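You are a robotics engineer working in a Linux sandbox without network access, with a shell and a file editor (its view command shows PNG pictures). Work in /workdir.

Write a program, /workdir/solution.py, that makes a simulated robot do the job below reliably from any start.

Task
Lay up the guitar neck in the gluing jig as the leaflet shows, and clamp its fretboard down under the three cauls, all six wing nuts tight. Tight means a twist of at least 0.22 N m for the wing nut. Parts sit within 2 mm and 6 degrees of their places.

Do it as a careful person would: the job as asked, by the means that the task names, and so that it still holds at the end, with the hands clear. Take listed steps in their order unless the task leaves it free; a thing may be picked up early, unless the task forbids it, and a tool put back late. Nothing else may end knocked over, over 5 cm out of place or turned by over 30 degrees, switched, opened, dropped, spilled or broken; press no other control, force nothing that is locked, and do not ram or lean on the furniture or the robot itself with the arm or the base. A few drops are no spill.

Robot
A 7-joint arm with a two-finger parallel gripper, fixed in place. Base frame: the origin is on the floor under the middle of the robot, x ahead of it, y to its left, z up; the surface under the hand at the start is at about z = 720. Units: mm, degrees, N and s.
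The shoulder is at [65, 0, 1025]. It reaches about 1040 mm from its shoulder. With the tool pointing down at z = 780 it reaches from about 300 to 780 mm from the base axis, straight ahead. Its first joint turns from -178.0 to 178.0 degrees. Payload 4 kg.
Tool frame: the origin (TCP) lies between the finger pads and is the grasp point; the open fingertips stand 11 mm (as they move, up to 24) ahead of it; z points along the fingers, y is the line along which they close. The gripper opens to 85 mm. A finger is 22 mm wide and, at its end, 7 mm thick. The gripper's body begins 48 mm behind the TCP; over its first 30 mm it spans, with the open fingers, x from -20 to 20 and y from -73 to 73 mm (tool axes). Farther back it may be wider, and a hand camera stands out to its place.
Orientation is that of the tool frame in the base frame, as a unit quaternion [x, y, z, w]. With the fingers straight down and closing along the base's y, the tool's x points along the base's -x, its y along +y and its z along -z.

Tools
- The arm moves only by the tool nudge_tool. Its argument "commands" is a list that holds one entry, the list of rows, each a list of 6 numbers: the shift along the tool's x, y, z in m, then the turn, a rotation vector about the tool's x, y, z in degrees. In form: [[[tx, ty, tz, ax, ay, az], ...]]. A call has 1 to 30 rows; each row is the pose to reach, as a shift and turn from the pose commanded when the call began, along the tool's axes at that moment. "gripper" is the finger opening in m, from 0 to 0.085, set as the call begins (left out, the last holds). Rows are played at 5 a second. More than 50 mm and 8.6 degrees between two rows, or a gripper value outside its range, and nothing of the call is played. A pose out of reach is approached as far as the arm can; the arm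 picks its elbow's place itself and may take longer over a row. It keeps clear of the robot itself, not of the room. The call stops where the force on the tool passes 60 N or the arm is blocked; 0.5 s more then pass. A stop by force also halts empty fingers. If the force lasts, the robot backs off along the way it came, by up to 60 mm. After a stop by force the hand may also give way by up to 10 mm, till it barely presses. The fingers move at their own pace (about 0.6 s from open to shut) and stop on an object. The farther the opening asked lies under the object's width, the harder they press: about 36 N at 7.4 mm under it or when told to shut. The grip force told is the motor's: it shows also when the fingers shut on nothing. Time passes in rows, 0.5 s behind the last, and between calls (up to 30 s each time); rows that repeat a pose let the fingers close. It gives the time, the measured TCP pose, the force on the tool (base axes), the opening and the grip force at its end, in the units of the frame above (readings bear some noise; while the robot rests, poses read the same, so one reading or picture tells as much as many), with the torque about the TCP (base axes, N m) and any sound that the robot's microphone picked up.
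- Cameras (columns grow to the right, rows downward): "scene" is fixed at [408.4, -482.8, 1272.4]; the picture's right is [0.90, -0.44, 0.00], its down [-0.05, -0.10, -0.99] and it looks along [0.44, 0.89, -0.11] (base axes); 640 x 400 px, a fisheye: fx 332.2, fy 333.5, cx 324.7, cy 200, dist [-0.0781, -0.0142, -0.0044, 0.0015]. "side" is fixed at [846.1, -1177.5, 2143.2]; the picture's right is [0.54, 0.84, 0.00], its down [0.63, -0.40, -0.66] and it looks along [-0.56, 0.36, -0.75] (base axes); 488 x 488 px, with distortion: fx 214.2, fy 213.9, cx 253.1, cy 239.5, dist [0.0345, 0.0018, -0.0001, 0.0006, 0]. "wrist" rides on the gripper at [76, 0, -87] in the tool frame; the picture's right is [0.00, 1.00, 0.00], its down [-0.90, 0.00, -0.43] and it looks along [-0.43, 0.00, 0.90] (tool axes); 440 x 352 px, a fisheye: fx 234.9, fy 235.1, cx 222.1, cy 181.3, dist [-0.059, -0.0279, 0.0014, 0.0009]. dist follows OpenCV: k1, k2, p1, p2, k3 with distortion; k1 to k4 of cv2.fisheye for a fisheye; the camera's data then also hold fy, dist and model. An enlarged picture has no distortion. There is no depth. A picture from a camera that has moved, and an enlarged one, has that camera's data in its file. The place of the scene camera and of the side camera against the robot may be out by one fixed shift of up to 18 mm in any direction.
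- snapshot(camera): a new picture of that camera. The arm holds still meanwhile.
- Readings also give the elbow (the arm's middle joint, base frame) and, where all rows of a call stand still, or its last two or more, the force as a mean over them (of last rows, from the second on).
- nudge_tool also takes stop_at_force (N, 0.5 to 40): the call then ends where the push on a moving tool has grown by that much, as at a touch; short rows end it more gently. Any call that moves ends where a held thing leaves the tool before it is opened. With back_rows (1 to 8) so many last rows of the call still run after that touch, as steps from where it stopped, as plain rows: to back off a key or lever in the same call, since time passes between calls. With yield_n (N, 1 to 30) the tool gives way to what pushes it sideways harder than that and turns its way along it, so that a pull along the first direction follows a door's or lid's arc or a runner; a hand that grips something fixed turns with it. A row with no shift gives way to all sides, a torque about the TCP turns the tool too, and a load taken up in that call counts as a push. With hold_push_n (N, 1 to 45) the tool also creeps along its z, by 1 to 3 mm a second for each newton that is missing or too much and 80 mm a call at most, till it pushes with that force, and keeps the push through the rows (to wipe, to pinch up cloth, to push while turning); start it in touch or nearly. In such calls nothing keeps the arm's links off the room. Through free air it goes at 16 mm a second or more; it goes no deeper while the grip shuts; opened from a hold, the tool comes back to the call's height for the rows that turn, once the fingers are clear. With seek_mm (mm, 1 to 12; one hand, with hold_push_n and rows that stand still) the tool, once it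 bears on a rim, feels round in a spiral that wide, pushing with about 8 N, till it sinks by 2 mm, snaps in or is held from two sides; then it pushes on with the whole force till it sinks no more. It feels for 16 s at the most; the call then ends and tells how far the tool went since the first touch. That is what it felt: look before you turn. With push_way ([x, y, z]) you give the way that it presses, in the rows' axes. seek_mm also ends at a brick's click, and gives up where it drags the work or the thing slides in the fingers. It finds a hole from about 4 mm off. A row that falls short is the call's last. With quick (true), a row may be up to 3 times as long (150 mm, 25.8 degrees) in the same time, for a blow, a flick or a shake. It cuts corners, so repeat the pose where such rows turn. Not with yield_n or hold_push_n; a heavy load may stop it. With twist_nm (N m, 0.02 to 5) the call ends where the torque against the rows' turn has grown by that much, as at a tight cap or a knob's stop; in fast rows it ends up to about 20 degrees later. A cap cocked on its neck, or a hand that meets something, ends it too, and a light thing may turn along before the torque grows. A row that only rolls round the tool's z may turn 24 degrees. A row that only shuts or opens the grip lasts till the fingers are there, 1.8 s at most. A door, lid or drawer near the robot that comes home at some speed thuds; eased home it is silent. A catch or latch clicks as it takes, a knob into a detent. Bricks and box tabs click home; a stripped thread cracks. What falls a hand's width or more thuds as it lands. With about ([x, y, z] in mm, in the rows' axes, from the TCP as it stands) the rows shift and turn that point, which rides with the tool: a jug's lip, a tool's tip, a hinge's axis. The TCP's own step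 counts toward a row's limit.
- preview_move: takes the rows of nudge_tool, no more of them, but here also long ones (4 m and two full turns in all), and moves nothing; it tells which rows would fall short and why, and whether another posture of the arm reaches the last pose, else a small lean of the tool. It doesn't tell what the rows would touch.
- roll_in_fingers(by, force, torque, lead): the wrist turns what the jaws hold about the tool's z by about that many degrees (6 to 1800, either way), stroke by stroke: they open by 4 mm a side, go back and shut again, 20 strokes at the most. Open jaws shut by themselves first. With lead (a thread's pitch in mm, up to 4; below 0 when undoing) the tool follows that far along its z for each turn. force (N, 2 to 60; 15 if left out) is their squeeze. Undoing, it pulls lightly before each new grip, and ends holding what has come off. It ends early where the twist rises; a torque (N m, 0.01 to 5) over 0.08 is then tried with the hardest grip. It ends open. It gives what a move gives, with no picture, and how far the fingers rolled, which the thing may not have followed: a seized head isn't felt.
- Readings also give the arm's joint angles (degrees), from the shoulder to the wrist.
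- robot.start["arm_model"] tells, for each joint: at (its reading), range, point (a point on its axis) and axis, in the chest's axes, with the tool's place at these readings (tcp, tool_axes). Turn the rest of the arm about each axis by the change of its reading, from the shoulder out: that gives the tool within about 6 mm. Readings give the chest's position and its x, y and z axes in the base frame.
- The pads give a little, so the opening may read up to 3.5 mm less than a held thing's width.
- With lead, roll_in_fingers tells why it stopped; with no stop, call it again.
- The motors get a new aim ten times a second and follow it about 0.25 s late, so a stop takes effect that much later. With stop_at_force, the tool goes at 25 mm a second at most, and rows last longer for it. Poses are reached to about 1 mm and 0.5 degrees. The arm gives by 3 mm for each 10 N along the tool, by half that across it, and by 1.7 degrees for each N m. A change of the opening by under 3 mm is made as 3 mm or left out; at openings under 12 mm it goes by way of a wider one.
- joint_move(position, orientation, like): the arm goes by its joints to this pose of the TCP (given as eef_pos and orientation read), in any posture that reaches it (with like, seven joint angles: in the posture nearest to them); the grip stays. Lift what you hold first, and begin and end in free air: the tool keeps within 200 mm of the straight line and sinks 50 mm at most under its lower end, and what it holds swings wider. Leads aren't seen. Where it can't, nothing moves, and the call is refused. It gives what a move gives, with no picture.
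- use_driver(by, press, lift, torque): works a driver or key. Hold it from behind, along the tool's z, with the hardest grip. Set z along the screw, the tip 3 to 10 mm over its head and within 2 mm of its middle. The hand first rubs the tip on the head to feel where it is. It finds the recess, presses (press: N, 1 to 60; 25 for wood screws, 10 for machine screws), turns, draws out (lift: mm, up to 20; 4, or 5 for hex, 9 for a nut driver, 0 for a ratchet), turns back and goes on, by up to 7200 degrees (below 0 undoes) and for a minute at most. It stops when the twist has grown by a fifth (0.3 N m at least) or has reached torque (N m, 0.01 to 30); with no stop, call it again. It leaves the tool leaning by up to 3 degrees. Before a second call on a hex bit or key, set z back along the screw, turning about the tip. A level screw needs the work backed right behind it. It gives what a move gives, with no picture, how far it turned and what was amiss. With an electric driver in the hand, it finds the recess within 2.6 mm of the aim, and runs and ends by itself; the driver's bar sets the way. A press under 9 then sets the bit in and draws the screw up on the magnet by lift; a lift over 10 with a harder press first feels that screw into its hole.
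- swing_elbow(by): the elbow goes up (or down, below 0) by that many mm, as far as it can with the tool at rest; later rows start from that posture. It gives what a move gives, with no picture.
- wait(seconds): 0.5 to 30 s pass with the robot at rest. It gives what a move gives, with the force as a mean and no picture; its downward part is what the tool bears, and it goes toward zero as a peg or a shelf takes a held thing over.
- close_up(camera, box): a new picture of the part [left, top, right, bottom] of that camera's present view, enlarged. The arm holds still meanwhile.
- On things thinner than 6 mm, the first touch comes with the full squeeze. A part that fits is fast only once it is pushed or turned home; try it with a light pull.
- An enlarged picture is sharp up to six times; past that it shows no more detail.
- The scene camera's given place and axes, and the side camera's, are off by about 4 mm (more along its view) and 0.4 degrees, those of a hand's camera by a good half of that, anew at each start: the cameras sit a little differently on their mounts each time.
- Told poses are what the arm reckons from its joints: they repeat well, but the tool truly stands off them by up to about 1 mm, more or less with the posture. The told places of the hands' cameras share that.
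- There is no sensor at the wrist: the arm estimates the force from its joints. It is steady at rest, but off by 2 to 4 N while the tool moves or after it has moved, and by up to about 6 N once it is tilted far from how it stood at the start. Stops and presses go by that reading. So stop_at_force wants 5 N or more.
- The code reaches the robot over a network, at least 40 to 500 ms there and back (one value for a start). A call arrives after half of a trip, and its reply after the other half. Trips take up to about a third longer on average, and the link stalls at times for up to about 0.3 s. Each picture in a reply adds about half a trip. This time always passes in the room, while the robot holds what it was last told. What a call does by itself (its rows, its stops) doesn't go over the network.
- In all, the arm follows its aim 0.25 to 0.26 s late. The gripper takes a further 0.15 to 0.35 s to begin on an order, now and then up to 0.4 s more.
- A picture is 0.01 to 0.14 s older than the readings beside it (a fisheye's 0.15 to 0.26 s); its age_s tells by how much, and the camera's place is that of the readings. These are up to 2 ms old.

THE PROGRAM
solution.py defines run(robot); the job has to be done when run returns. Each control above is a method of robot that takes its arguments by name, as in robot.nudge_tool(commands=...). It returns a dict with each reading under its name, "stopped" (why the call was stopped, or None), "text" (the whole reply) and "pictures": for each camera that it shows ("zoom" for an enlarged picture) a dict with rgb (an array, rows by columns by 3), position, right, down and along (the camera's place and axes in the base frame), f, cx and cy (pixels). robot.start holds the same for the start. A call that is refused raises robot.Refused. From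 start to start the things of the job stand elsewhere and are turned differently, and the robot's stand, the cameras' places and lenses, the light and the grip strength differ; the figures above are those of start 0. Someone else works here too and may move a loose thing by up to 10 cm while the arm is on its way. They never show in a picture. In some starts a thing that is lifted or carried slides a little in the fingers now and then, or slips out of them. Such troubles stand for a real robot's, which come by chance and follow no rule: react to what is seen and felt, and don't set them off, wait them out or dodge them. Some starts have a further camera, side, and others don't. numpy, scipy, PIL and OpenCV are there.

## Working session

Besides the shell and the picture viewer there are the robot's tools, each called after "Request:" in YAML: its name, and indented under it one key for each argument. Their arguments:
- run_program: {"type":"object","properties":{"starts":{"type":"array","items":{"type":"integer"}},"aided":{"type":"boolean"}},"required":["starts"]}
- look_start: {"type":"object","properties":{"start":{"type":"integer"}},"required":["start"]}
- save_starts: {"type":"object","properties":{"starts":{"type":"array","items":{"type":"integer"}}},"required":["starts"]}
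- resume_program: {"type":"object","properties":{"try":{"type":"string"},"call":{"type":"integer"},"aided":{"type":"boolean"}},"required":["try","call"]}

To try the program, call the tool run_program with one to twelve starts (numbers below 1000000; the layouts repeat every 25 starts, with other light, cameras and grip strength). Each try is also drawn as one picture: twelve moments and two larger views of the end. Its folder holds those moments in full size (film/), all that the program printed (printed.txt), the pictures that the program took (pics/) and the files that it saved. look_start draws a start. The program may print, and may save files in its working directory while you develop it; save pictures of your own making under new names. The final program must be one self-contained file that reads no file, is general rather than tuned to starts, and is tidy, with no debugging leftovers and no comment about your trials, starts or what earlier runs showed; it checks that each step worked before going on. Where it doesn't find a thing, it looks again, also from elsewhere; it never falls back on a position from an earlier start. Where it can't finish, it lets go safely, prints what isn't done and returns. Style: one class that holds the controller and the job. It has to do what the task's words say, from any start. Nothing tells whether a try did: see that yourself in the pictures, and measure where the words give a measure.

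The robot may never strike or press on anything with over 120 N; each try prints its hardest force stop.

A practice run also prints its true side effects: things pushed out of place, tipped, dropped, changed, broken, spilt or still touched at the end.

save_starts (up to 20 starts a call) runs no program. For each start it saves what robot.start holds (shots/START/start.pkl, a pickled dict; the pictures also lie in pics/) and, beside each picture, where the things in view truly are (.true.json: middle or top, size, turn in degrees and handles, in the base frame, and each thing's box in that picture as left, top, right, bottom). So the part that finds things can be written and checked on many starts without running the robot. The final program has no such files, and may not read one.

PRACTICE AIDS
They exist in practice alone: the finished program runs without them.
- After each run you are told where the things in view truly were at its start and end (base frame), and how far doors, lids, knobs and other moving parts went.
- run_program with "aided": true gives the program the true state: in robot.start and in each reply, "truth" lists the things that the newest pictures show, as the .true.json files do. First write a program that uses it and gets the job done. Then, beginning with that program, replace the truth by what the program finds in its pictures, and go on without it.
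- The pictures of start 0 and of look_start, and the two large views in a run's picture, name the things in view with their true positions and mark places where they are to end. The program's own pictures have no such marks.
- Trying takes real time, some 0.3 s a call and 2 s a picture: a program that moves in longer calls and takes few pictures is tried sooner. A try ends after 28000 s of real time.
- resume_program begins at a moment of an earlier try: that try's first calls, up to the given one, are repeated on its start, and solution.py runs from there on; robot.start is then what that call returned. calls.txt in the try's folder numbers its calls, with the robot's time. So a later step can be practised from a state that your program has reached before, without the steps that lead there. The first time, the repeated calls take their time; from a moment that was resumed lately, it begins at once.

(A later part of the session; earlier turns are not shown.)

```bash
cd /workdir; cat src/c_arm.py src/d_fit.py src/d_jig.py
```

```text
class Trouble(Exception):
    """A step did not work and has to be tried afresh."""


class NeckJob:
    """The controller and the job."""

    def __init__(self, robot):
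        self.robot = robot
        model = robot.start['arm_model']
        joints = np.array(model['point'])
        self.shoulder = joints[1] + robot.start['chest position']
        self.links = np.linalg.norm([joints[3] - joints[1], joints[5] - joints[3], model['tcp'] - joints[5]], axis=1)
        self.frame = move(z=BENCH_Z)
        self.mount_error = np.eye(4)
        self.lens = robot.start['pictures']['wrist']
        self.note(robot.start)
        self.mount = inverse(self.measured) @ camera_pose(self.lens)
        self.reset_aim()
        self.bench_colour = None
        self.parts, self.doubtful = [], []
        self.held = None

    # ------------------------------------------------------------------ moving

    @property
    def tool(self):
        return inverse(self.frame) @ self.measured

    @property
    def aim(self):
        return inverse(self.frame) @ self.commanded

    def note(self, reply):
        self.reply = reply
        self.measured = move(*reply['eef_pos'])
        self.measured[:3, :3] = Rotation.from_quat(reply['orientation']).as_matrix()
        self.gap = reply['finger_gap']

    def reset_aim(self):
        self.commanded = self.measured.copy()
        self.aim_doubt = np.diag([0.6] * 3 + [0.25] * 3) ** 2

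    def play(self, poses, touching=False, **options):
        """Plays up to 30 poses as rows. Tells whether the call was stopped."""
        start = inverse(self.aim)
        rows = [list(to_step(start @ pose) * ([0.001] * 3 + [1] * 3)) for pose in poses]
        self.note(self.robot.nudge_tool(commands=[rows], **options))
        if self.reply['stopped']:
            self.reset_aim()
            if self.held and 'left the tool' in self.reply['stopped']:
                lost, self.held = self.held.part, None
                raise Trouble(f'the {lost.kind.name} slipped out of the fingers')
        else:
            self.follow_aim(start @ poses[-1], touching)
        return bool(self.reply['stopped'])

    def follow_aim(self, step, touching):
        """Rows count from the commanded pose, which is never told: a Kalman filter keeps track of it."""
        self.commanded = self.commanded @ step
        back = step[:3, :3].T
        carry = np.kron(np.eye(2), back)
        carry[:3, 3:] = back @ np.cross(step[:3, 3], np.eye(3)) * np.pi / 180
        length = np.linalg.norm(step[:3, 3])
        self.aim_doubt = carry @ self.aim_doubt @ carry.T + np.diag([0.05 + length / 1000] * 3 + [0.02] * 3) ** 2
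        if touching:
            return
        miss = to_step(inverse(self.commanded) @ self.measured)
        if np.linalg.norm(miss[:3]) > 8 or np.linalg.norm(miss[3:]) > 3:
            self.reset_aim()
            return
        noise = np.diag([0.3 + length / 400] * 3 + [0.12 + length / 2000] * 3) ** 2
        gain = self.aim_doubt @ np.linalg.inv(self.aim_doubt + noise)
        self.commanded = self.commanded @ from_step(gain @ miss)
        self.aim_doubt = self.aim_doubt - gain @ self.aim_doubt

    def posture(self, pose):
        """The arm's stretch, the upper arm's lean and the three wrist angles at a pose, with the elbow up."""
        tool = self.frame @ pose
        upper, fore, hand = self.links
        wrist = tool[:3, 3] - hand * tool[:3, 2] - self.shoulder
        stretch = np.linalg.norm(wrist)
        droop = np.arccos(np.clip((stretch ** 2 + fore ** 2 - upper ** 2) / (2 * stretch * fore), -1, 1))
        rise = np.arcsin(wrist[2] / stretch)
        lean = 90 - np.degrees(rise + np.arcsin(fore * np.sin(droop) / upper))
        forearm = turn(z=heading(wrist)) @ turn(y=np.degrees(droop - rise))
        x, y, z = (forearm[:3, :3].T @ tool[:3, :3]).T
        hinge = np.array([0, -z[2], z[1]])
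        return stretch, lean, heading((-z[2], z[1])), np.degrees(np.arccos(z[0])), heading((-hinge @ y, hinge @ x))

    def strain(self, pose):
        """Near 0 for an easy pose, over 1 for one that the arm should not be sent to."""
        stretch, lean, swivel, bend, roll = self.posture(pose)
        return max((stretch - 600) / (sum(self.links[:2]) - 612), (380 - stretch) / 80, (24 - lean) / 12,
                   (abs(swivel) - 40) / 90, (bend - 90) / 22, (45 - bend) / 27, (abs(roll) - 100) / 58, 0)

    def outward(self, place):
        """The direction from the shoulder to a place."""
        return heading(np.array(place[:2]) - apply(inverse(self.frame), self.shoulder)[:2])

    def path(self, start, goal, pace=45.0):
        """Poses along the straight line to a goal. The hand turns the way that the last joint allows."""
        sides, leans, rolls = [], [], []
        for pose in (start, goal):
            axis = np.cross([0, 0, -1], pose[:3, 2])
            lean = axis * np.degrees(np.arcsin(min(np.linalg.norm(axis), 1))) / (np.linalg.norm(axis) + 1e-9)
            side = heading((turn(*-lean) @ pose)[:3, 0])
            roll = self.posture(pose)[4] + self.outward(pose[:3, 3])
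            sides.append(side)
            rolls.append(roll)
            leans.append(apply(turn(z=-side), lean))
        swing = rolls[1] - rolls[0] - 360 * np.round((self.outward(goal[:3, 3]) - self.outward(start[:3, 3])) / 360)
        swing += wrap(sides[1] - sides[0] - swing)
        shift, tip = goal[:3, 3] - start[:3, 3], leans[1] - leans[0]
        count = int(np.ceil(max(np.linalg.norm(shift) / pace, (abs(swing) + np.linalg.norm(tip)) / 8, 1) - 0.03))
        return [move(*start[:3, 3] + shift * part) @ turn(z=sides[0] + swing * part) @ turn(*leans[0] + tip * part)
                @ turn(x=180) for part in np.arange(1, count + 1) / count]

    def run_rows(self, poses, **options):
        """Plays any number of poses. Tells whether a call was stopped."""
        for first in range(0, len(poses), 30):
            chunk = poses[first:first + 30]
            joint = self.path(self.aim, chunk[0])[:-1] if first else []
            if joint and self.play(joint, **options) or self.play(chunk, **options):
                return True
        return False

    def line(self, goal, pace=45.0, rest=1, **options):
        """Moves straight to a goal. Tells whether the move was stopped."""
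        return self.run_rows(self.path(self.aim, goal, pace) + [goal] * rest, **options)

    def carrying_stops(self, goal):
        """Poses on the way to a goal at which the hand and its part are just safely over everything."""
        part, width = self.held.part, round(self.held.width)
        heights = height_map([other for other in self.parts if other is not part])
        heights = np.maximum(cv2.dilate(heights, np.ones((41, 41))), 16)
        points = np.vstack([hand_points(width, width), apply(self.held.grip, part.kind.skin)])
        poses = [self.aim] + self.path(self.aim, goal, 25.0)
        lifts = [(height_at(heights, swept) + 10 - swept[:, 2]).max() for swept in (apply(pose, points) for pose in poses)]
        levels = ndimage.maximum_filter1d([pose[2, 3] + max(lift, 0) for pose, lift in zip(poses, lifts)], 3)
        return [move(z=level - pose[2, 3]) @ pose for pose, level in zip(poses, levels)]

    def travel(self, goal, **options):
        """Goes to a goal over everything on the bench."""
        start = self.aim
        pace = 26.0 if self.held else 45.0
        height = max(min(start[2, 3], goal[2, 3]), TRAVEL_Z)
        stops = [start]
        if np.linalg.norm((start - goal)[:2, 3]) > 15 or np.linalg.norm(to_step(inverse(start) @ goal)[3:]) > 10:
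            stops += (self.carrying_stops(goal) if self.held else
                      [move(z=height - pose[2, 3]) @ pose for pose in (start, goal) if pose[2, 3] < height])
        stops.append(goal)
        poses = [pose for a, b in zip(stops, stops[1:]) for pose in self.path(a, b, pace)]
        if self.run_rows(poses + [goal] * 2, **options):
            raise Trouble('the arm was stopped on its way')
        for _ in range(3):
            miss = to_step(inverse(goal) @ self.tool)
            if np.linalg.norm(miss[:3]) < 1.5 and np.linalg.norm(miss[3:]) < 0.7:
                return self.raise_elbow()
            self.line(goal, rest=2)
        raise Trouble('the arm did not reach its goal')

    def raise_elbow(self):
        """The arm's elbow drifts sideways on long ways; the reckoning of postures wants it up."""
        if abs(self.reply['joint angles'][2]) > 40:
            self.note(self.robot.swing_elbow(by=200))

    def set_fingers(self, opening):
        self.play([self.aim], touching=True, gripper=opening / 1000)

    # ------------------------------------------------------------------ taking pictures

    def camera(self, view):
        return inverse(self.frame) @ view.told @ self.mount_error

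    def pixels(self, view, points):
        return to_pixels(view.picture, apply(inverse(self.camera(view)), points))

    def shoot(self, target=None, size=None):
        """A wrist picture: the whole one, or an enlarged one of a square round a target."""
        if target is None:
            picture = self.robot.snapshot(camera='wrist')['pictures']['wrist']
        else:
            seen = apply(inverse(self.tool @ self.mount @ self.mount_error), target)
            height, width = self.lens['rgb'].shape[:2]
            half = np.clip(self.lens['f'] * size / 2 / np.linalg.norm(seen), 37, height / 2 - 1)
            middle = np.clip(to_pixels(self.lens, seen), half, [width - half, height - half])
            box = [int(edge) for edge in np.r_[middle - half, middle + half]]
            picture = self.robot.close_up(camera='wrist', box=box)['pictures']['zoom']
        return self.as_view(picture)

    def as_view(self, picture):
        smooth = cv2.GaussianBlur(picture['rgb'].astype(np.float32), (0, 0), 0.8)
        view = SimpleNamespace(picture=picture, told=camera_pose(picture), log=np.log(smooth + 8))
        view.hidden = self.hidden(view, self.gap)
        return view

    def view_pose(self, target, distance, side, lean=0.0, slant=0.0):
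        """The tool's pose with the camera at a distance from a target, its view slanting toward its side."""
        pose = tool_pose((0, 0, 0), side, lean)
        eye = target - distance * tool_pose((0, 0, 0), side, slant)[:3, 2]
        return move(*eye - apply(pose, self.mount[:3, 3])) @ pose

    def look(self, target, size, distance, side=None, lean=10.0, slant=0.0):
        """Looks down at a square round a target, more from the side where the arm's reach asks for it."""
        target = np.array(target, float)
        out = self.outward(target)
        side = out if side is None else side
        poses = [self.view_pose(target, distance, out + wrap(side - out) * share, lean + more + extra, slant + more)
                 for more in (0, 8, 16, 24, 32, -10, -20) for share in (1, 0.7, 0.4, 0) for extra in (0, 15)]
        self.travel(min(poses, key=lambda pose: max(self.strain(pose), 0.9)), gripper=0.085)
        return self.shoot(target, size)

    # ------------------------------------------------------------------ fitting shapes to pictures

    def hidden(self, view, opening):
        """The pixels of a picture that the fingers may cover."""
        finger = np.array([(x * (half + 1.5), y, z + 1.5) for z, half, inner, outer in hand_slices(opening)
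                           for x in (-1, 1) for y in (inner - 1.5, outer + 1.5)])
        return filled([to_pixels(view.picture, apply(inverse(self.mount @ self.mount_error), finger * [1, sign, 1]))
                       for sign in (-1, 1)], view.log.shape[:2])

    def edges_near(self, view, image, pairs, reach):
        """Where an image falls off most steeply across each mark (in camera axes), within a reach in mm."""
        pixels = to_pixels(view.picture, pairs)
        along = pixels[:, 1] - pixels[:, 0]
        normals = along[:, ::-1] * [-1, 1] / (np.linalg.norm(along, axis=1, keepdims=True) + 1e-9)
        scale = view.picture['f'] / np.maximum(pairs[:, 0, 2], 1)
        offsets = (reach * scale + 4)[:, None] * np.linspace(-1, 1, 49)
        places = pixels[:, :1] + normals[:, None] * offsets[..., None]
        lift = normals[:, None] * 1.2
        fall = sample(image, places - lift) - sample(image, places + lift)
        seen = np.isfinite(fall[:, 16:33]).all(axis=1)
        fall = np.nan_to_num(fall)
        rows = np.arange(len(fall))
        best = (fall * np.exp(-np.linspace(-1, 1, 49) ** 2))[:, 1:-1].argmax(axis=1) + 1
        before, peak, after = (fall[rows, best + shift] for shift in (-1, 0, 1))
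        between = np.clip((after - before) / np.maximum(4 * peak - 2 * before - 2 * after, 1e-6), -1, 1)
        offset = offsets[rows, best] + between * (offsets[:, 1] - offsets[:, 0])
        return SimpleNamespace(points=pixels[:, 0] + normals * offset[:, None], normals=normals, scale=scale,
                               seen=seen, weight=seen * np.clip(peak / 0.12, 0, 1) ** 2)

    def fit(self, sights, place, doubt, reaches, spent=0.0):
        """Fits a shape's edges to pictures.

        A sight is a view, an image that is high inside the shape, and a function that gives the shape's
        marks for its pose before the camera. place(change, view) is that pose; doubt is how large each
        number of the change, with what earlier fits have spent of it, may be. Gives the change and the share of marks that lie on an edge.
        A further number, the last, takes up how far blur swells the shape.
        """
        change, spent, share = np.zeros(len(doubt) + 1), np.r_[np.zeros(len(doubt)) + spent, 0], 0.0
        doubt = np.r_[doubt, 0.5]
        for reach in reaches:
            found = []
            for view, image, outline in sights:
                pose = place(change[:-1], view)
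                pairs = outline(view, pose)
                if len(pairs):
                    found.append((view, pairs[:, 0], self.edges_near(view, image, apply(pose, pairs), reach)))
            if not found or sum(edges.seen.sum() for _, _, edges in found) < 8:
                return change[:-1], 0.0

            def misses(trial, found=found):
                return np.concatenate([
                    (((to_pixels(view.picture, apply(place(trial[:-1], view), points)) - edges.points)
                      * edges.normals).sum(axis=1) + trial[-1]) / edges.scale for view, points, edges in found])

            weight = np.concatenate([edges.weight for _, _, edges in found])
            trust = np.concatenate([edges.weight / max(edges.seen.sum(), 40) for _, _, edges in found]) / 0.02 ** 2
            miss = misses(change)
            slopes = np.stack([(misses(change + step) - miss) / 0.01 for step in np.eye(len(doubt)) * 0.01], axis=1)
            step = np.zeros(len(doubt))
            for spread in (1.0, 0.5, 0.3, 0.3):
                heavy = slopes.T * trust / (1 + ((miss + slopes @ step) / (spread * reach)) ** 2) ** 2
                step = -np.linalg.solve(heavy @ slopes + np.diag(doubt ** -2), heavy @ miss + (change + spent) / doubt ** 2)
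            change = change + step
            share = (weight * (abs(miss + slopes @ step) < 0.5)).sum() / sum(edges.seen.sum() for _, _, edges in found)
        return change[:-1], share

    def brightness(self, view):
        """A picture's brightness, as a share of its bright parts'."""
        image = np.exp(view.log).mean(axis=-1)
        return np.where(view.hidden, np.nan, image / np.percentile(image, 90)).astype(np.float32)

    def calibrate(self, views, height_doubt):
        """Fits the jig's pose and the error of the camera's mount to pictures of the bare neck."""
        pairs = neck_marks()

        def place(change, view):
            return inverse(view.told @ self.mount_error @ from_step(change[6:])) @ self.frame @ from_step(change[:6])

        sights = [(view, self.brightness(view), lambda *_: pairs) for view in views]
        doubt = [5, 5, height_doubt, 0.02, 0.02, 1, 2.5, 2.5, 5, 0.25, 0.25, 0.25]
        known = np.r_[0, 0, 0, 0, 0, 0, to_step(self.mount_error)]
        change, share = self.fit(sights, place, doubt, [4, 4, 3, 2, 1, 0.6, 0.6], known)
        self.frame = self.frame @ from_step(change[:6])
        self.mount_error = self.mount_error @ from_step(change[6:])
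        return share

    # ------------------------------------------------------------------ finding the jig

    def match_jig(self, view):
        """The jig's best rough pose in a wide picture, and how well it matches."""
        step = 4.0
        corner = self.camera(view)[:2, 3] - 800
        ground = grid(*(corner + np.arange(0, 1600, step)[:, None]).T, 35)
        top = sample(view.log, self.pixels(view, ground))
        teal = cv2.blur(np.nan_to_num(top[..., 1:].min(axis=-1) - top[..., 0]), (7, 7))[::2, ::2]
        anchors = ground[::2, ::2].reshape(-1, 3)[np.argsort(-teal.ravel())[:500], :2]
        along = np.arange(-215, 235, 15.0)
        patches = [('teal', grid([-375, -360, -345, -305, -290, -275], [-24, -8, 8, 24])),
                   ('cream', grid(along, [-20, 0, 20])), ('brown', grid(along, [-44, 44])),
                   ('brown', grid([-398], [-40, -20, 0, 20, 40])), ('bench', grid(np.arange(-390, 250, 30.0), [-78, 78])),
                   ('bench', grid([-440, -425, 270, 285], [-40, -20, 0, 20, 40]))]
        points = np.vstack([patch.reshape(-1, 3) for _, patch in patches]) + [310, 0, 0]
        wanted = np.vstack([np.tile(COLOURS[name], (patch.size // 3, 1)) for name, patch in patches])
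        wanted = wanted - wanted.mean(axis=0)
        wanted -= 0.6 * wanted.mean(axis=-1, keepdims=True)
        best = -1.0, None
        for yaw in range(0, 360, 2):
            seen = sample(top, (apply(turn(z=yaw), points)[:, :2] + anchors[:, None] - corner) / step)
            inside = np.isfinite(seen)
            seen = np.nan_to_num(seen)
            seen = (seen - seen.sum(axis=1, keepdims=True) / (inside.sum(axis=1, keepdims=True) + 1e-6)) * inside
            seen -= 0.6 * seen.mean(axis=-1, keepdims=True)
            match = (seen * wanted).sum(axis=(1, 2)) / np.sqrt((seen ** 2).sum(axis=(1, 2)) * (wanted ** 2).sum() + 1e-9)
            if match.max() > best[0]:
                best = match.max(), move(*anchors[match.argmax()]) @ turn(z=yaw) @ move(x=310)
        return best

    def find_jig(self):
        """Looks over the bench from high up until the jig shows."""
        start = self.outward(self.tool[:3, 3])
        found = []
        for swing in (0, -35, 35, -70, 70):
            side = start + swing
            self.travel(tool_pose(apply(turn(z=side), (510, 0, 340)) + [self.shoulder[0], 0, 0], side, 18), gripper=0.085)
            found.append(self.match_jig(self.shoot()))
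            match, pose = max(found, key=lambda item: item[0])
            if match > 0.75:
                break
        if match < 0.55:
            raise Trouble('the jig was not found')
        self.frame = self.frame @ pose


    def align_jig(self, views):
        """Shifts the jig's pose to where the neck's edges match the pictures best."""
        pairs = neck_marks()[::2]
        inward = (pairs[:, 1] - pairs[:, 0])[:, [1, 0, 2]] * [-15, 15, 0]
        corner = np.array([-290, -80])
        ground = grid(np.arange(600) + corner[0], np.arange(160) + corner[1], NECK_TOP)
        top = self.from_above([view.log.mean(axis=-1) for view in views], views, ground)
        shifts = grid(np.arange(-34, 35), np.arange(-20, 21)).reshape(-1, 1, 3)
        best = -1.0, None
        for yaw in np.arange(-3, 3.1, 0.25):
            inner, outer = (sample(top, (apply(turn(z=yaw), pairs[:, 0] + sign * inward) + shifts)[..., :2] - corner)
                            for sign in (1, -1))
            match = np.nanmean(np.clip(inner - outer, -0.3, 0.3), axis=1)
            if match.max() > best[0]:
                best = match.max(), move(*shifts[match.argmax(), 0]) @ turn(z=yaw)
        self.frame = self.frame @ best[1]

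    def measure_jig(self):
        """Measures the jig's pose and the camera's mount: by pictures from several sides, and by touch."""
        self.align_jig([self.look((x, -10, 10), 310, 330, side=90) for x in (-150, 150)])
        views = []
        for x, side, lean, distance in ((190, 90, 10, 260), (-195, 90, 10, 260), (-195, 180, 0, 170), (-195, 0, 20, 170),
                                        (0, 90, 0, 170), (190, 0, 0, 170), (190, 180, 20, 170)):
            views.append(self.look((x, 0, NECK_TOP), 130, distance, side, lean))
            if len(views) > 1:
                self.calibrate(views, 1.0)
        heights = [self.feel(x, 0, NECK_TOP, 7) for x in (100, -100)]
        self.frame = self.frame @ move(z=np.mean(heights) - NECK_TOP)
        if self.calibrate(views, 0.01) < 0.7 or np.ptp(heights) > 2:
            raise Trouble('the neck does not show where the jig seemed to be')
```

```bash
cd /workdir; cat src/e_parts.py src/f_plan.py
```

```text
    # ------------------------------------------------------------------ finding parts

    @property
    def placed(self):
        return [part for part in self.parts if part.placed]

    def bare_bench(self, view):
        """The pixels of an enlarged picture that look at the bench's top, away from the jig and the leaflet."""
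        picture, camera = view.picture, self.camera(view)
        height, width = view.hidden.shape
        rays = grid((np.arange(width) - picture['cx']) / picture['f'], (np.arange(height) - picture['cy']) / picture['f'], 1)
        rays = rays @ camera[:3, :3].T
        ground = camera[:3, 3] - rays * camera[2, 3] / np.minimum(rays[..., 2:], -0.01)
        return on_bench(ground, -8) & ~on_jig(ground) & ~view.hidden

    def tones(self, view):
        """Brightness, red over green and green over blue, each against the bench close by."""
        colour = view.log - self.bench_colour
        bare, field = self.bare_bench(view), np.zeros(3, np.float32)
        for allowed, darkest in ((0.16, -0.6), (0.07, -0.25), (0.05, -0.15)):
            rest = colour - field
            bench = bare & (np.linalg.norm(np.diff(rest), axis=-1) < allowed) & (rest.mean(axis=-1) > darkest)
            if bench.mean() < 0.03:
                break
            field = np.median(colour[bench], axis=0)
            if allowed < 0.1:
                weight = bench[..., None].astype(np.float32)
                total = cv2.blur(cv2.blur(np.dstack([colour * weight, weight]), (71, 71)), (71, 71))
                field = (total[..., :3] + 0.01 * field) / (total[..., 3:] + 0.01)
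        red, green, blue = np.moveaxis(colour - field, -1, 0)
        return (red + green + blue) / 3, red - green, green - blue

    def image_of(self, sort, view):
        """How much each pixel looks like a sort of part; NaN under the fingers."""
        if not hasattr(view, 'tones'):
            view.tones, view.images = self.tones(view), {}
        if sort.name not in view.images:
            image = likeness(sort, *view.tones)
            if sort is NUT:
                image = self.with_glints(view, image)
            view.images[sort.name] = np.where(view.hidden, np.nan, image).astype(np.float32)
        return view.images[sort.name]

    def with_glints(self, view, brass):
        """Brass that mirrors a lamp shows nearly white: adds the bright patches close to its yellow."""
        light, red, _ = view.tones
        scale = view.picture['f'] / self.camera(view)[2, 3]
        near = ndimage.distance_transform_edt(brass < 0.6) < 17 * scale
        glint = near * ramp(light + red, 0.08, 0.2) * ramp(np.exp(view.log[..., 0]), 210, 245)
        return cv2.morphologyEx(np.maximum(brass, glint), cv2.MORPH_CLOSE, np.ones((3, 3)))

    def from_above(self, images, views, ground):
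        """Images' values on a grid of places, each from the view that sees it most steeply."""
        top, best = np.zeros(ground.shape[:2], np.float32), np.full(ground.shape[:2], np.inf)
        for image, view in zip(images, views):
            values = sample(image, self.pixels(view, ground))
            slant = np.linalg.norm(ground[..., :2] - self.camera(view)[:2, 3], axis=-1)
            better = np.isfinite(values) & (slant < best)
            top[better], best[better] = values[better], slant[better]
        return top

    def spot(self, sort, views, area):
        """Places in an area where a part of this sort may lie, the likeliest first."""
        long = sort.size[0] > 200
        step = 2.0 if long else 1.0
        ground = grid(np.arange(area[0], area[1], step), np.arange(area[2], area[3], step))
        floors = cv2.morphologyEx(height_map(self.placed), cv2.MORPH_OPEN, np.ones((20, 20)))
        floors = np.where(on_jig(ground), height_at(floors, ground), 8 if long else 0)
        ground[..., 2] = floors + (8 if sort is NUT else sort.size[2] * 0.8)
        top = self.from_above([self.image_of(sort, view) for view in views], views, ground)
        half = int((np.linalg.norm(sort.size) / 2 + 12) / step)
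        options = [(rest, yaw) for rest in sort.rests for yaw in
                   np.arange(0, 360 if sort in (BOARD, NUT) else 180, 0.75 if long else 5 if sort is CAUL else 10)]
        best, choice = np.zeros(top.shape, np.float32), np.zeros(top.shape, int)
        for index, (rest, yaw) in enumerate(options):
            pose = resting(sort, rest, 0, 0, yaw, 0)
            outlines = [(apply(pose, piece)[:, :2] / step + half) * 3 for piece in sort.pieces]
            mask = filled(outlines, (6 * half + 1,) * 2)[::3, ::3]
            template = ring_template(mask, 2 / step, 5 / step, yaw if sort.faces else None)
            score = cv2.filter2D(top, -1, template, borderType=cv2.BORDER_CONSTANT)
            choice[score > best] = index
            best = np.maximum(best, score)
        best *= on_bench(ground, 20) * np.where(on_jig(ground), 0.7, 1)
        found = []
        for part in self.parts:
            if part.kind in (sort, CAUL, NUT, BONE) or not on_jig(centre(part)):
                best[covers(part, ground, 7 if sort is STRIP else 2)] = 0
        while best.max() > 0.25 and len(found) < sort.count + 3:
            row, column = np.unravel_index(best.argmax(), best.shape)
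            rest, yaw = options[choice[row, column]]
            pose = resting(sort, rest, *ground[row, column, :2], yaw, floors[row, column])
            found.append(SimpleNamespace(kind=sort, pose=pose, placed=False, score=best[row, column]))
            best[covers(found[-1], ground, [sort.size[0] / 2.2 if long else 8, 8])] = 0
        return found

    def fit_part(self, part, views, doubt, reaches):
        """Moves a part's pose onto its edges in pictures. Gives the share of its outline that fits."""
        sort, axes = part.kind, level_axes(part)
        pieces = shown_pieces(sort, part.pose)

        def place(change, view):
            return inverse(self.camera(view)) @ axes @ from_step(change) @ inverse(axes) @ part.pose

        sights = [(view, self.image_of(sort, view), lambda view, pose: silhouette(pieces, view, pose)) for view in views]
        change, share = self.fit(sights, place, doubt, reaches)
        part.pose = axes @ from_step(change) @ inverse(axes) @ part.pose
        return share

    def overlap(self, part, views):
        """How well a part's outline parts its likeness from the surroundings, 1 at best."""
        scores = []
        for view in views:
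            image = self.image_of(part.kind, view)
            mask = filled([self.pixels(view, apply(part.pose, piece)) for piece in shown_pieces(part.kind, part.pose)], image.shape)
            distance = ndimage.distance_transform_edt(~mask) * self.camera(view)[2, 3] / view.picture['f']
            inside, ring = image[mask], image[(distance > 0) & (distance < 3)]
            if np.isfinite(inside).sum() > 50:
                scores.append(np.nanmean(inside) - np.nanmean(ring))
        return np.mean(scores) if scores else 0.0

    def find_ends(self, part, views):
        """Slides a long part's pose along its length until both its ends lie on the ends that show."""
        sort, half = part.kind, int(part.kind.size[0] / 2)
        top = apply(part.pose, grid(np.arange(-half - 40, half + 41), np.linspace(-0.3, 0.3, 5) * sort.size[1], sort.size[2]))
        profile = np.nan_to_num(self.from_above([self.image_of(sort, view) - 0.4 for view in views], views, top)).mean(axis=0)
        match = np.convolve(profile, np.ones(2 * half + 1), 'valid')
        part.pose = part.pose @ move(x=match.argmax() - 40)

    def settle(self, guess, views):
        """Fits a part to close pictures from each way in which it may lie, and gives the best."""
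        sort, fits = guess.kind, []
        x, y, _ = centre(guess)
        floor = bottom(guess)
        for rest in sort.rests:
            for flip in (0, 180) if sort is NUT and rest[2, 2] < 0.9 else (0,):
                pose = resting(sort, rest, x, y, heading(level_axes(guess)[:3, 0]) + flip, floor)
                part = SimpleNamespace(kind=sort, pose=pose, placed=False)
                if sort is NUT:
                    self.fit_part(part, views, [4, 4, 2, 5, 3, 10], [3, 2, 1.5])
                    part.share = self.fit_part(part, views, [4, 4, 3, 10, 8, 10], [1.5, 1, 0.7, 0.6])
                else:
                    self.fit_part(part, views, [8, 3, 3, 0.01, 0.01, 3], [6, 4, 2] if sort.size[0] > 200 else [3, 2])
                    if sort.size[0] > 200:
                        self.find_ends(part, views)
                    part.share = self.fit_part(part, views, [2, 2, 2, 0.3, 1, 1], [1.5, 1, 0.7, 0.6])
                part.score = self.overlap(part, views)
                fits.append(part)
        return max(fits, key=lambda part: part.score + part.share)

    def survey(self, shift=0.0):
        """Looks over the whole bench for the parts that are still loose."""
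        places = [(x + shift, y) for y, way in ((-10, 1), (-200, -1)) for x in (290, 10, -250, -510)[::way]]
        views = [self.look((x, y, 10), 310, 330, side=90) for x, y in places]
        if self.bench_colour is None:
            self.bench_colour = np.median(np.vstack([view.log[self.bare_bench(view)][::7] for view in views]), axis=0)
        self.parts, self.doubtful = self.placed, []
        for sort in KINDS:
            wanted = sort.count - sum(part.kind is sort for part in self.placed)
            if wanted:
                found = self.spot(sort, views, (-660, 460, -340, 150))
                self.parts += found[:wanted]
                self.doubtful += found[wanted:]

    def close_views(self, guess):
        sort, middle = guess.kind, centre(guess)
        if sort.size[0] > 200:
            side = self.outward(middle)
            ends = apply(guess.pose, [(sign * (sort.size[0] / 2 - 20), 0, sort.size[2]) for sign in (-1, 1)])
            return [self.look(end, 130, 210, side) for end in ends]
        size = sort.size[0] + 45
        return [self.look(middle, size, 170 + size / 3),
                self.look(middle, size, 170 + size / 3, self.outward(middle) + 60, 25, 25)]

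    def measure(self, guess):
        """The part that lies at or near a guess, from close pictures; None if it does not show."""
        sort, views = guess.kind, self.close_views(guess)
        part = self.settle(guess, views)
        if part.share < 0.6 or part.score < 0.4:
            return None
        if sort is ROD:
            self.face_rod(part, views)
        others = height_map([other for other in self.parts if other is not guess and bottom(other) < bottom(part) - 4])
        skin = apply(part.pose, sort.skin)
        sunk = np.percentile(height_at(others, skin) - skin[:, 2], 99.5)
        if sunk > 8:
            return None
        if abs(sunk) < 4:
            if sort is not NUT or upright(part):
                rest = max(sort.rests, key=lambda rest: rest[2, :3] @ part.pose[2, :3])
                part.pose = level_axes(part) @ rest @ move(*-sort.middle)
                skin = apply(part.pose, sort.skin)
                sunk = np.percentile(height_at(others, skin) - skin[:, 2], 99.5)
            part.pose = move(z=sunk) @ part.pose
            self.fit_part(part, views, [1, 1, 0.01, 0.01, 0.01, 1], [1, 0.6])
        self.parts = [other for other in self.parts if other is not guess] + [part]
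        return part

    def face_rod(self, rod, views):
        """Turns a rod's pose so that its brass block is at its -x end."""
        brass = []
        for sign in (-1, 1):
            block_top = apply(rod.pose, grid(sign * np.arange(204, 217), np.arange(-3, 4), 9))
            images = [(view.tones[0] + view.tones[1] + view.tones[2]).astype(np.float32) for view in views]
            brass.append(self.from_above(images, views, block_top).mean())
        if brass[1] > brass[0]:
            rod.pose = rod.pose @ turn(z=180)

    def locate(self, sort):
        """The loose part of a sort that is easiest to take, measured from close by."""
        for attempt, shift in enumerate((0, 0, 45, -45)):
            if attempt:
                self.survey(shift)
            loose = [part for part in self.parts if part.kind is sort and not part.placed]
            loose.sort(key=lambda part: min([grasp.cost for grasp in self.free_grasps(part)], default=99))
            for guess in loose + [part for part in self.doubtful if part.kind is sort] if attempt else loose[:1]:
                part = self.measure(guess)
                if part:
                    return part
        raise Trouble(f'no {sort.name} was found')

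    # ------------------------------------------------------------------ planning

    def obstacles(self, part):
        return widened(height_map([other for other in self.parts if other is not part]))

    def working_strain(self, pose):
        """The strain at a pose that the hand comes down to from the height at which it travels."""
        return max(self.strain(pose), self.strain(move(z=TRAVEL_Z - pose[2, 3]) @ pose) - 0.04)

    def lifts(self, pose, width, opening, obstacles):
        """For each margin, how far a hand at a pose has to be raised to be clear of everything."""
        points = apply(pose, hand_points(round(width), round(opening)))
        headroom = np.clip(points[:, 2] - points[:, 2].min() - 15, 0, 5)
        return np.maximum((height_at(obstacles, points) - points[:, 2] + headroom).max(axis=1), 0)

    def free_grasps(self, part, closings=(0,)):
        """The grasps that hold and for which there is room, with the opening to come in by, the cheapest first."""
        obstacles, free = self.obstacles(part), []
        for grasp in grasp_poses(part, closings):
            strain, options = self.working_strain(grasp.pose), []
            for room, tightness in ((14, 0), (8, 0.4), (5, 1.2)) if strain <= 1 else ():
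                lifts = self.lifts(grasp.pose, grasp.width, grasp.width + room, obstacles)
                for lift, index in zip(*np.unique(lifts, return_index=True)):
                    if lift < part.kind.size[2] - 2:
                        width, depth = pinch(part, move(z=lift) @ grasp.pose, grasp.width)
                        if grasp.roll and not lift:
                            width, depth = grasp.width, 4.0
                        if depth > 1:
                            options.append((tightness + MARGIN_COSTS[index] + 2 / depth + lift / 10, room, lift, width))
                if not lifts[0]:
                    break
            if options:
                cost, room, lift, width = min(options)
                grasp.pose, grasp.opening = move(z=lift) @ grasp.pose, grasp.width + room
                grasp.square &= width > grasp.width - 2
                grasp.width, grasp.cost = width, grasp.cost + cost + strain ** 2
                free.append(grasp)
        return sorted(free, key=lambda grasp: grasp.cost)

    def plan(self, part, options, goals, slack):
        """The cheapest of some grasps with one of some goals for the part; None if no pair will do.

        The slack is how far above its goal the part may be let go.
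        """
        obstacles, best = self.obstacles(part), None
        for grasp in options:
            if best and grasp.cost >= best.cost:
                break
            poses = np.array(goals).reshape(-1, 4, 4) @ inverse(part.pose) @ grasp.pose
            for goal, pose in zip(goals, poses):
                if pose[2, 2] < -0.45 and (strain := self.working_strain(pose)) <= 1:
                    lifts = self.lifts(pose, grasp.width, grasp.width + 9, obstacles)
                    cost = np.where(lifts <= slack + 0.1, MARGIN_COSTS + lifts / 10, np.inf).min()
                    cost += grasp.cost + strain ** 2 + 1 + pose[2, 2] + 5 * (1 - goal[2, 2]) * (goal[2, 2] > 0.9)
                    if cost < (best.cost if best else np.inf):
                        way = self.path(grasp.pose, pose)
                        cost += len(way) / 50
                        if cost < (best.cost if best else np.inf) and max(map(self.strain, way)) < 1.05:
                            best = SimpleNamespace(grasp=grasp, goal=goal, cost=cost)
        return best

    def plan_upright(self, part):
        """A plan that stands a part on a spare place. A wing nut rights itself from a small tilt."""
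        sort = part.kind
        square = [grasp for grasp in self.free_grasps(part, (0, 90) if sort is BONE else (0,)) if grasp.square]
        tilts = (0, 20 * np.sign(-part.pose[2, 0])) if sort is NUT and not upright(part) else (0,)
        return self.plan(part, square, [pose for tilt in tilts for pose in self.spare_places(part, turn(y=tilt))], 4.0)

    def plan_aside(self, part):
        """A plan that stands a part on a spare place, or else lays it there, turned so that it can be stood up."""
        sort, plan = part.kind, self.plan_upright(part)
        if plan and plan.cost < 4.5:
            return plan
        home, places, costs = part.pose, self.spare_places(part, inverse(level_axes(part)) @ part.pose)[:12], []
        for part.pose in places:
            onward = self.plan_upright(part)
            costs.append(onward.cost if onward else 99)
        part.pose = home
        options = self.free_grasps(part, range(0, 180, 15) if sort in (NUT, BONE) else (0,))
        other = self.plan(part, options, [pose for pose, cost in zip(places, costs) if cost < min(costs) + 0.7], 4.0)
        return other if other and (not plan or other.cost + 1.5 < plan.cost) else plan

    def spare_places(self, part, rest):
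        """Poses, in a given rest, on free bench that the arm reaches with ease."""
        heights, poses = self.obstacles(part)[0], []
        for x, y, yaw in product((-75, -125, -25), (-170, -210, -130), range(0, 360, 30)):
            pose = resting(part.kind, rest, x, y, yaw, 0)
            if height_at(heights, apply(pose, part.kind.skin * [1.3, 1.3, 1])).max() == 0:
                poses.append(pose)
        return poses
```

```bash
cd /workdir; cat src/g_handle.py src/h_job.py src/i_nuts.py src/j_work.py
```

```text
    # ------------------------------------------------------------------ handling parts

    def lower(self, goal, pace=8.0, guard=18.0):
        """Moves the hand to a goal at which it may press lightly. Gives how far short of it the hand stays."""
        self.line(goal, pace, rest=2, touching=True, stop_at_force=guard)
        return self.tool[2, 3] - goal[2, 3]

    def rise(self, height):
        if self.line(move(z=height) @ self.aim, 12.0):
            raise Trouble('the hand was held back as it rose')

    def feel(self, x, y, height, depth=4.0):
        """The height at which the shut fingertips touch, at a place where about a height is expected."""
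        poses = [fingertip_pose((x, y, height), side, lean) for lean in (0, 10, 20, 30)
                 for side in ((90, -90) if not lean else (self.outward((x, y)), 90))]
        pose = min(poses, key=lambda pose: max(self.working_strain(pose), 0.8))
        self.travel(move(z=16) @ pose, gripper=0.0)
        self.lower(move(z=-depth) @ pose, 4.0)
        touched = apply(self.tool, FINGERTIPS)[:, 2].min()
        self.rise(20)
        return touched

    def holds(self):
        return -4.5 < self.gap - self.held.width < 2 and self.gap > 0.7

    def take(self, part, grasp):
        """Takes a part by a grasp, after a last look at it, and lifts it."""
        sort, grip = part.kind, inverse(grasp.pose) @ part.pose
        self.travel(move(z=32) @ grasp.pose, gripper=grasp.opening / 1000)
        target = apply(grasp.pose, (0, 0, 20)) if sort.size[0] > 200 else centre(part)
        share = self.fit_part(part, [self.shoot(target, min(sort.size[0], 100) + 35)], [1, 1, 0.01, 0.01, 0.01, 0.3 if sort.size[0] > 200 else 1], [2, 1, 0.6])
        if share < 0.4:
            raise Trouble(f'the {sort.name} is no longer where it was')
        pose = part.pose @ inverse(grip)
        if sort is NUT and not upright(part):
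            if self.lower(move(z=-2.5) @ pose, 6.0) > 5:
                raise Trouble(f'the fingers did not get down beside the {sort.name}')
            pose = move(z=self.tool[2, 3] - pose[2, 3] + 0.3) @ pose
            self.play([pose] * 2, touching=True)
        elif self.line(pose, 8.0, rest=2, stop_at_force=12) or abs(self.tool[2, 3] - pose[2, 3]) > 1.5:
            raise Trouble(f'the fingers did not get down beside the {sort.name}')
        self.set_fingers(max(grasp.width - 10, 0) if grasp.square else 0)
        shift = inverse(self.tool)[:3, :3] @ (pose[:3, 3] - self.tool[:3, 3])
        self.held = SimpleNamespace(part=part, grip=move(shift[0], 0, shift[2]) @ grip, home=pose,
                                    width=grasp.width if grasp.square else max(self.gap, 2))
        if not self.holds():
            raise Trouble(f'the fingers did not shut on the {sort.name}')
        self.rise(25)

    def carry(self, pose):
        """Brings the part in the hand to a pose."""
        self.travel(pose @ inverse(self.held.grip))
        if not self.holds():
            raise Trouble(f'the {self.held.part.kind.name} has slipped out')

    def let_go(self, pose):
        """Opens the hand on a part that now has a pose, and goes up."""
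        self.held.part.pose = pose
        self.set_fingers(min(self.gap + 12, 85))
        self.held = None
        self.rise(35)

    def set_down(self, pose):
        self.carry(move(z=14) @ pose)
        self.lower(move(z=-2.5) @ pose @ inverse(self.held.grip), 3.0)
        self.play([move(z=self.tool[2, 3] - self.aim[2, 3]) @ self.aim] * 2, touching=True)
        self.let_go(pose)

    def fetch(self, sort, goals, slack=0.0):
        """Takes a part of a sort in such a way that it can go to one of the goals, and gives that goal.

        A part that lies badly for that is first stood on a spare place, or else just moved there.
        """
        part = self.locate(sort)
        for moved in range(5):
            if upright(part):
                options = [grasp for grasp in self.free_grasps(part) 
                           if grasp.square and not grasp.closing and not (sort is NUT and grasp.offset)]
                plan = self.plan(part, options, goals, slack)
                if plan and (plan.cost < 4.5 or moved):
                    self.take(part, plan.grasp)
                    return plan.goal
            plan = self.plan_aside(part)
            if not plan:
                raise Trouble(f'the hand has no room to take the {sort.name}')
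            self.take(part, plan.grasp)
            self.set_down(plan.goal)
            part = self.measure(part) or self.locate(sort)
        raise Trouble(f'the {sort.name} does not come to lie well')

    # ------------------------------------------------------------------ the steps of the job

    def press_part(self, poses):
        """Plays poses of the part in the hand, which may touch. Gives the pose at which it ends."""
        if self.run_rows([pose @ inverse(self.held.grip) for pose in poses + poses[-1:]], touching=True, stop_at_force=25):
            raise Trouble(f'the {self.held.part.kind.name} met something')
        return self.tool @ self.held.grip

    def finish(self, goal):
        """Lets go of a part in its place, and gives the part."""
        part = self.held.part
        part.placed = True
        self.let_go(goal)
        return part

    def check_top(self, part, places, top):
        """Feels whether a part's top is as low as it should be."""
        heights = [self.feel(x, y, top) for x, y in places]
        print('   feel', np.round(heights, 1))
        if max(abs(height - top) for height in heights) > 1.3:
            part.placed = False
            raise Trouble(f'the {part.kind.name} does not sit in its place')

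    def lay_in_channel(self, sort, x, y):
        """Dips a bar's heel end into its channel, slides it to the channel's end and lays it down."""
        seat = move(x, y, NECK_TOP - sort.size[2])
        goal = self.fetch(sort, [seat] if sort is ROD else [seat, seat @ turn(z=180)], 5.5)
        heel = seat @ move(x=sort.size[0] / 2)
        lever = heel[0, 3] - apply(goal @ inverse(self.held.grip), (0, 0, 20))[0]
        shares = np.linspace(0, 1, 27)

        def dipped(along, across, up, pitch=3.0, yaw=0.0):
            return move(along, across, up) @ heel @ turn(y=pitch, z=yaw) @ inverse(heel) @ goal

        def find_end(up):
            """Where the heel end is held back as it slides along; None if it meets nothing."""
            for along in (4, 8):
                reached = self.press_part([dipped(step, 0, up) for step in np.arange(along - 8, along + 1, 2)])
                end = (reached @ inverse(dipped(0, 0, up)) @ heel)[0, 3] - heel[0, 3]
                print('   along', along, round(end, 2))
                if along - end > 1.5:
                    return end
            self.press_part([dipped(step, 0, up) for step in (4, -1, -6)])
            return None

        self.carry(dipped(-6, 0, 13))
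        for sway, up in ((1.5, 4), (3.0, 0)):
            self.press_part([dipped(-6, sway * np.sin(3 * np.pi * share), up + 4 - 4 * share) for share in shares])
            if (end := find_end(up)) is not None:
                break
        else:
            raise Trouble(f'the {sort.name} did not find its channel')
        middle = sort.bite - 0.5
        steps = [(np.interp(share, (0, 0.35, 1), (up + lever * np.radians(3), middle, middle)),
                  np.interp(share, (0.35, 1), (3, 1.2)), 0.2 * np.sin(4 * np.pi * share)) for share in shares]
        self.press_part([dipped(end - 1.2, 0, height - lever * np.radians(pitch), pitch, yaw) for height, pitch, yaw in steps])
        print('   short', round(self.tool[2, 3] - self.aim[2, 3], 2))
        if self.tool[2, 3] - self.aim[2, 3] > 3.5:
            raise Trouble(f'the {sort.name} did not go down into its channel')
        self.check_top(self.finish(goal), [(x - 175, y), (x + 175, y)], NECK_TOP)

    def work_in(self, goal, entry, end, offsets):
        """Lowers the part in the hand through an entry to an end, both heights over its goal.

        Where it rests on the entry, it tries the next of some offsets: x, y and a turn about z.
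        """
        for x, y, yaw in offsets:
            pose = move(x, y) @ goal @ turn(z=yaw)
            height = self.press_part([move(z=up) @ pose for up in (entry + 1.5, entry + 1.5, entry - 1, entry - 3.5)])[2, 3] - goal[2, 3]
            if height > entry - 2: print('   poke', x, y, yaw, round(height, 2))
            if height < entry - 2:
                self.lower(move(z=end - 3) @ pose @ inverse(self.held.grip), 3.0, 12)
                height = (self.tool @ self.held.grip)[2, 3] - goal[2, 3]
                if abs(height - end) > 0.8: print('   down', round(height, 2))
                if height < end + 1.2:
                    return
            self.line(move(z=entry + 1.5) @ pose @ inverse(self.held.grip), 5.0, rest=0, touching=True)
        raise Trouble(f'the {self.held.part.kind.name} does not go into its place')

    def lay_board(self):
        goal = self.fetch(BOARD, [move(7.95, 0, NECK_TOP)], 0.0)
        self.carry(move(z=12) @ goal)
        self.work_in(goal, 4, 0, search(1.1, 2.4, 0.3))
        self.check_top(self.finish(goal), [(-195, 0), (210, 0)], BOARD_TOP)

    def stand_bone(self):
        goal = self.fetch(BONE, [move(-224.8, 0, 36.5) @ turn(z=yaw) for yaw in (90, -90)], 5.0)
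        self.carry(move(z=18) @ goal)
        self.work_in(goal, 9.5, 2, [(x, 0, 0) for x in (0, -0.7, 0.7, -1.4, 1.4, -2.1, 2.1)])
        bone = self.finish(goal)
        self.square_up(bone)
        self.check_top(bone, [(-227, 0)], 48.7)

    def square_up(self, bone):
        """Centres the bone nut in its slot by shutting the fingers on its ends."""
        for grasp in self.free_grasps(bone, (90,))[:1]:
            self.travel(move(z=20) @ grasp.pose, gripper=0.06)
            if self.lower(grasp.pose, guard=10.0) < 2:
                self.set_fingers(bone.kind.size[0] - 3)
                print('   squared', self.gap, self.reply['grip_force'], grasp.pose[:3, 3].round(1))
                self.set_fingers(55)
            self.rise(25)

    def lay_caul(self, x):
        goal = self.fetch(CAUL, [move(x, 0, BOARD_TOP) @ turn(z=yaw) for yaw in (90, -90)])
        self.carry(move(z=44) @ goal)
        self.work_in(goal, STUD_TOP - BOARD_TOP, 0, search(1.8, 4, 2.0))
        self.finish(goal)

    # ------------------------------------------------------------------ the wing nuts

    def nut_on(self, stud):
        return next((part for part in self.placed if part.kind is NUT and np.allclose(part.pose[:2, 3], stud)), None)

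    def over_stud(self, stud, height, opening):
        """The hand on a stud's axis, leaning as far as its reach asks, with the fingertips' middle at a height."""
        for lean in range(0, 33, 2):
            pose = move(*stud, height + 5) @ tool_pose((0, 0, 0), self.outward(stud), lean) @ move(z=5 - tip_length(opening))
            if self.working_strain(pose) < 0.93:
                break
        return pose

    def wing_roll(self, nut):
        """The hand's roll at which a nut's wings lie between the fingers, with the most room to turn on."""
        roll = self.outward(nut.pose[:2, 3]) - heading(nut.pose[:3, 1])
        return (roll + ROLL_LIMIT) % 180 - ROLL_LIMIT

    def straddle(self, nut):
        """Sets the fingers astride a nut's wings. Gives the hand's pose without its roll, and that roll."""
        stud = nut.pose[:2, 3]
        base = self.over_stud(stud, nut.pose[2, 3] + 2, FORK)
        droop = np.hypot(11, FORK / 2 + 7.5) * np.linalg.norm(base[:2, 2])
        base = self.over_stud(stud, max(nut.pose[2, 3] + 2, CAUL_TOP + 2.5 + droop), FORK)
        over = move(z=nut.pose[2, 3] + 24 + droop - apply(base, (0, 0, tip_length(FORK)))[2]) @ base
        for _ in range(3):
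            roll = self.wing_roll(nut)
            if np.linalg.norm((self.aim - base)[:3, 3]) < 5 and abs(self.gap - FORK) < 10:
                last = to_step(inverse(base) @ self.aim)[5] - 8
                swing = [over @ turn(z=angle) for angle in np.linspace(last, roll, int(abs(last - roll) / 22) + 2)]
                poses = self.path(self.aim, base @ turn(z=last)) + self.path(base @ turn(z=last), swing[0], 14) + swing
            else:
                self.travel(over @ turn(z=roll), gripper=FORK / 1000)
                poses = [over @ turn(z=roll)]
            self.run_rows(poses + self.path(poses[-1], base @ turn(z=roll), 8) + [base @ turn(z=roll)], gripper=FORK / 1000)
            if np.linalg.norm((self.tool - base)[:3, 3]) < 3:
                return base, roll
            print('   not astride', to_step(inverse(base) @ self.tool).round(1))
            self.rise(25)
            nut.pose = nut.pose @ turn(z=60)
        raise Trouble('the fingers did not get astride a wing nut')

    def stroke(self, nut, angle, twist, pace):
        """Turns a nut on by an angle at most. Gives how far it went, and whether the twist ended the stroke."""
        base, first = self.straddle(nut)
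        last = min(first + fork_play(FORK) + angle, ROLL_LIMIT)
        rolls = np.r_[np.linspace(first, last, min(int((last - first) / pace) + 2, 29))[1:], last]
        stopped = self.play([base @ turn(z=roll) for roll in rolls], touching=True, twist_nm=twist)
        reached = to_step(inverse(base) @ self.tool)
        turned = reached[5] - first - fork_play(self.gap)
        nut.pose = move(z=-turned * PITCH / 360) @ nut.pose @ turn(z=-turned)
        if stopped or np.linalg.norm(reached[:3]) > 3:
            print('   stroke', round(turned), stopped, self.reply['ft_torque'][2], self.gap, self.reply['grip_force'], reached[:3].round(1), round(nut.pose[2, 3], 1))
        if np.linalg.norm(reached[:3]) > 8:
            raise Trouble('the fingers slid off a wing nut')
        return turned, stopped and 'torque' in self.reply['stopped']

    def leave_nut(self):
        self.line(self.aim @ turn(z=-8), touching=True)
        self.rise(25)

    def run_down(self, nut, angle):
        """Turns a nut by an angle, or until it seats."""
        while angle > 5:
            turned, seated = self.stroke(nut, angle, RUNNING_TWIST, 22.0)
            angle = 0 if seated else angle - max(turned, 10)
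        self.leave_nut()

    def feel_nut(self, nut):
        """The height of a nut's foot, from a touch on the tops of its wings."""
        stud, roll = nut.pose[:2, 3], wrap(self.wing_roll(nut) + 90, 180)
        pose = self.over_stud(stud, nut.pose[2, 3] + 20, 23) @ turn(z=roll)
        self.travel(move(z=16) @ pose, gripper=0.023)
        self.lower(move(z=-4) @ pose, 4.0)
        tips = self.tool @ move(z=tip_length(23))
        peaks = apply(nut.pose, [(0, -15.4, 0), (0, 15.4, 0)])[:, :2]
        touched = tips[2, 3] - ((peaks - tips[:2, 3]) @ tips[:2, 2] / tips[2, 2]).max()
        missed = self.tool[2, 3] - self.aim[2, 3] < 1.2
        self.rise(20)
        print('   nut height', round(touched - 20, 1), 'reckoned', round(nut.pose[2, 3], 1), 'lean', round(np.degrees(np.arccos(-pose[2, 2]))), 'MISSED' * int(missed))
        return None if missed else touched - 20

    def fit_nut(self, stud):
        """Sets a wing nut on a stud and runs it down to just over the caul."""
        nut = self.nut_on(stud)
        if not nut:
            goal = self.fetch(NUT, [move(*stud, THREAD_TOP) @ turn(z=yaw) for yaw in range(0, 360, 15)])
            self.carry(move(z=16) @ goal)
            self.work_in(goal, STUD_TOP - THREAD_TOP, 0, search(1.4, 4))
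            nut = self.finish(goal)
        angle = max(nut.pose[2, 3] - CAUL_TOP - 2, 0) / PITCH * 360
        self.run_down(nut, angle + (90 - self.wing_roll(nut) - angle) % 180)
        height = self.feel_nut(nut)
        if height is None:
            nut.placed = False
            raise Trouble('the wing nut is not on its stud')
        nut.pose[2, 3] = height
        if height > CAUL_TOP + 4:
            raise Trouble('the wing nut has not run down its thread')
        self.run_down(nut, (height - CAUL_TOP - 0.3) / PITCH * 360)

    def tighten(self, x):
        """Tightens a caul's two nuts by turns, until neither gives any more."""
        nuts = [self.nut_on((x, y)) for y in (-STUD_Y, STUD_Y)]
        firm = 0
        for nut in nuts * 12:
            turned, stopped = self.stroke(nut, 100, TIGHT_TWIST, 6.0)
            self.leave_nut()
            firm = firm + 1 if stopped and turned < 15 else 0
            if firm == 2 and max(abs(nut.pose[2, 3] - CAUL_TOP) for nut in nuts) < 1.8:
                return
        raise Trouble('a wing nut does not get tight on its caul')

    # ------------------------------------------------------------------ the whole job

    def recover(self):
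        """Puts back what is in the hand, gets clear and looks afresh where everything lies."""
        held = self.held
        if held and self.holds():
            self.rise(40)
            self.set_down(held.home @ held.grip)
        else:
            self.held = None
            if self.tool[2, 3] < TRAVEL_Z - 10:
                self.set_fingers(min(self.gap + 10, 85))
                self.rise(40)
        self.survey()

    def attempt(self, step, *arguments):
        """Tries a step until it works. Tells whether it did."""
        for attempt in range(5):
            try:
                if attempt:
                    self.recover()
                step(*arguments)
                return True
            except (Trouble, self.robot.Refused) as trouble:
                print(f'Trying again: {trouble}.')
        return False

    def measure_up(self):
        self.find_jig()
        self.measure_jig()
        self.survey()

    def steps(self):
        """The leaflet's steps, in their order."""
        steps = [('the truss rod', self.lay_in_channel, ROD, 5.7, 0)]
        steps += [('a carbon strip', self.lay_in_channel, STRIP, 10, y) for y in (14, -14)]
        steps += [('the fretboard', self.lay_board), ('the bone nut', self.stand_bone)]
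        steps += [('a caul', self.lay_caul, x) for x in CAUL_X]
        for x in CAUL_X:
            steps += [('a wing nut', self.fit_nut, (x, y)) for y in (STUD_Y, -STUD_Y)]
            steps += [('tightening a pair of wing nuts', self.tighten, x)]
        return steps + [('checking a pair of wing nuts', self.tighten, x) for x in CAUL_X]
```

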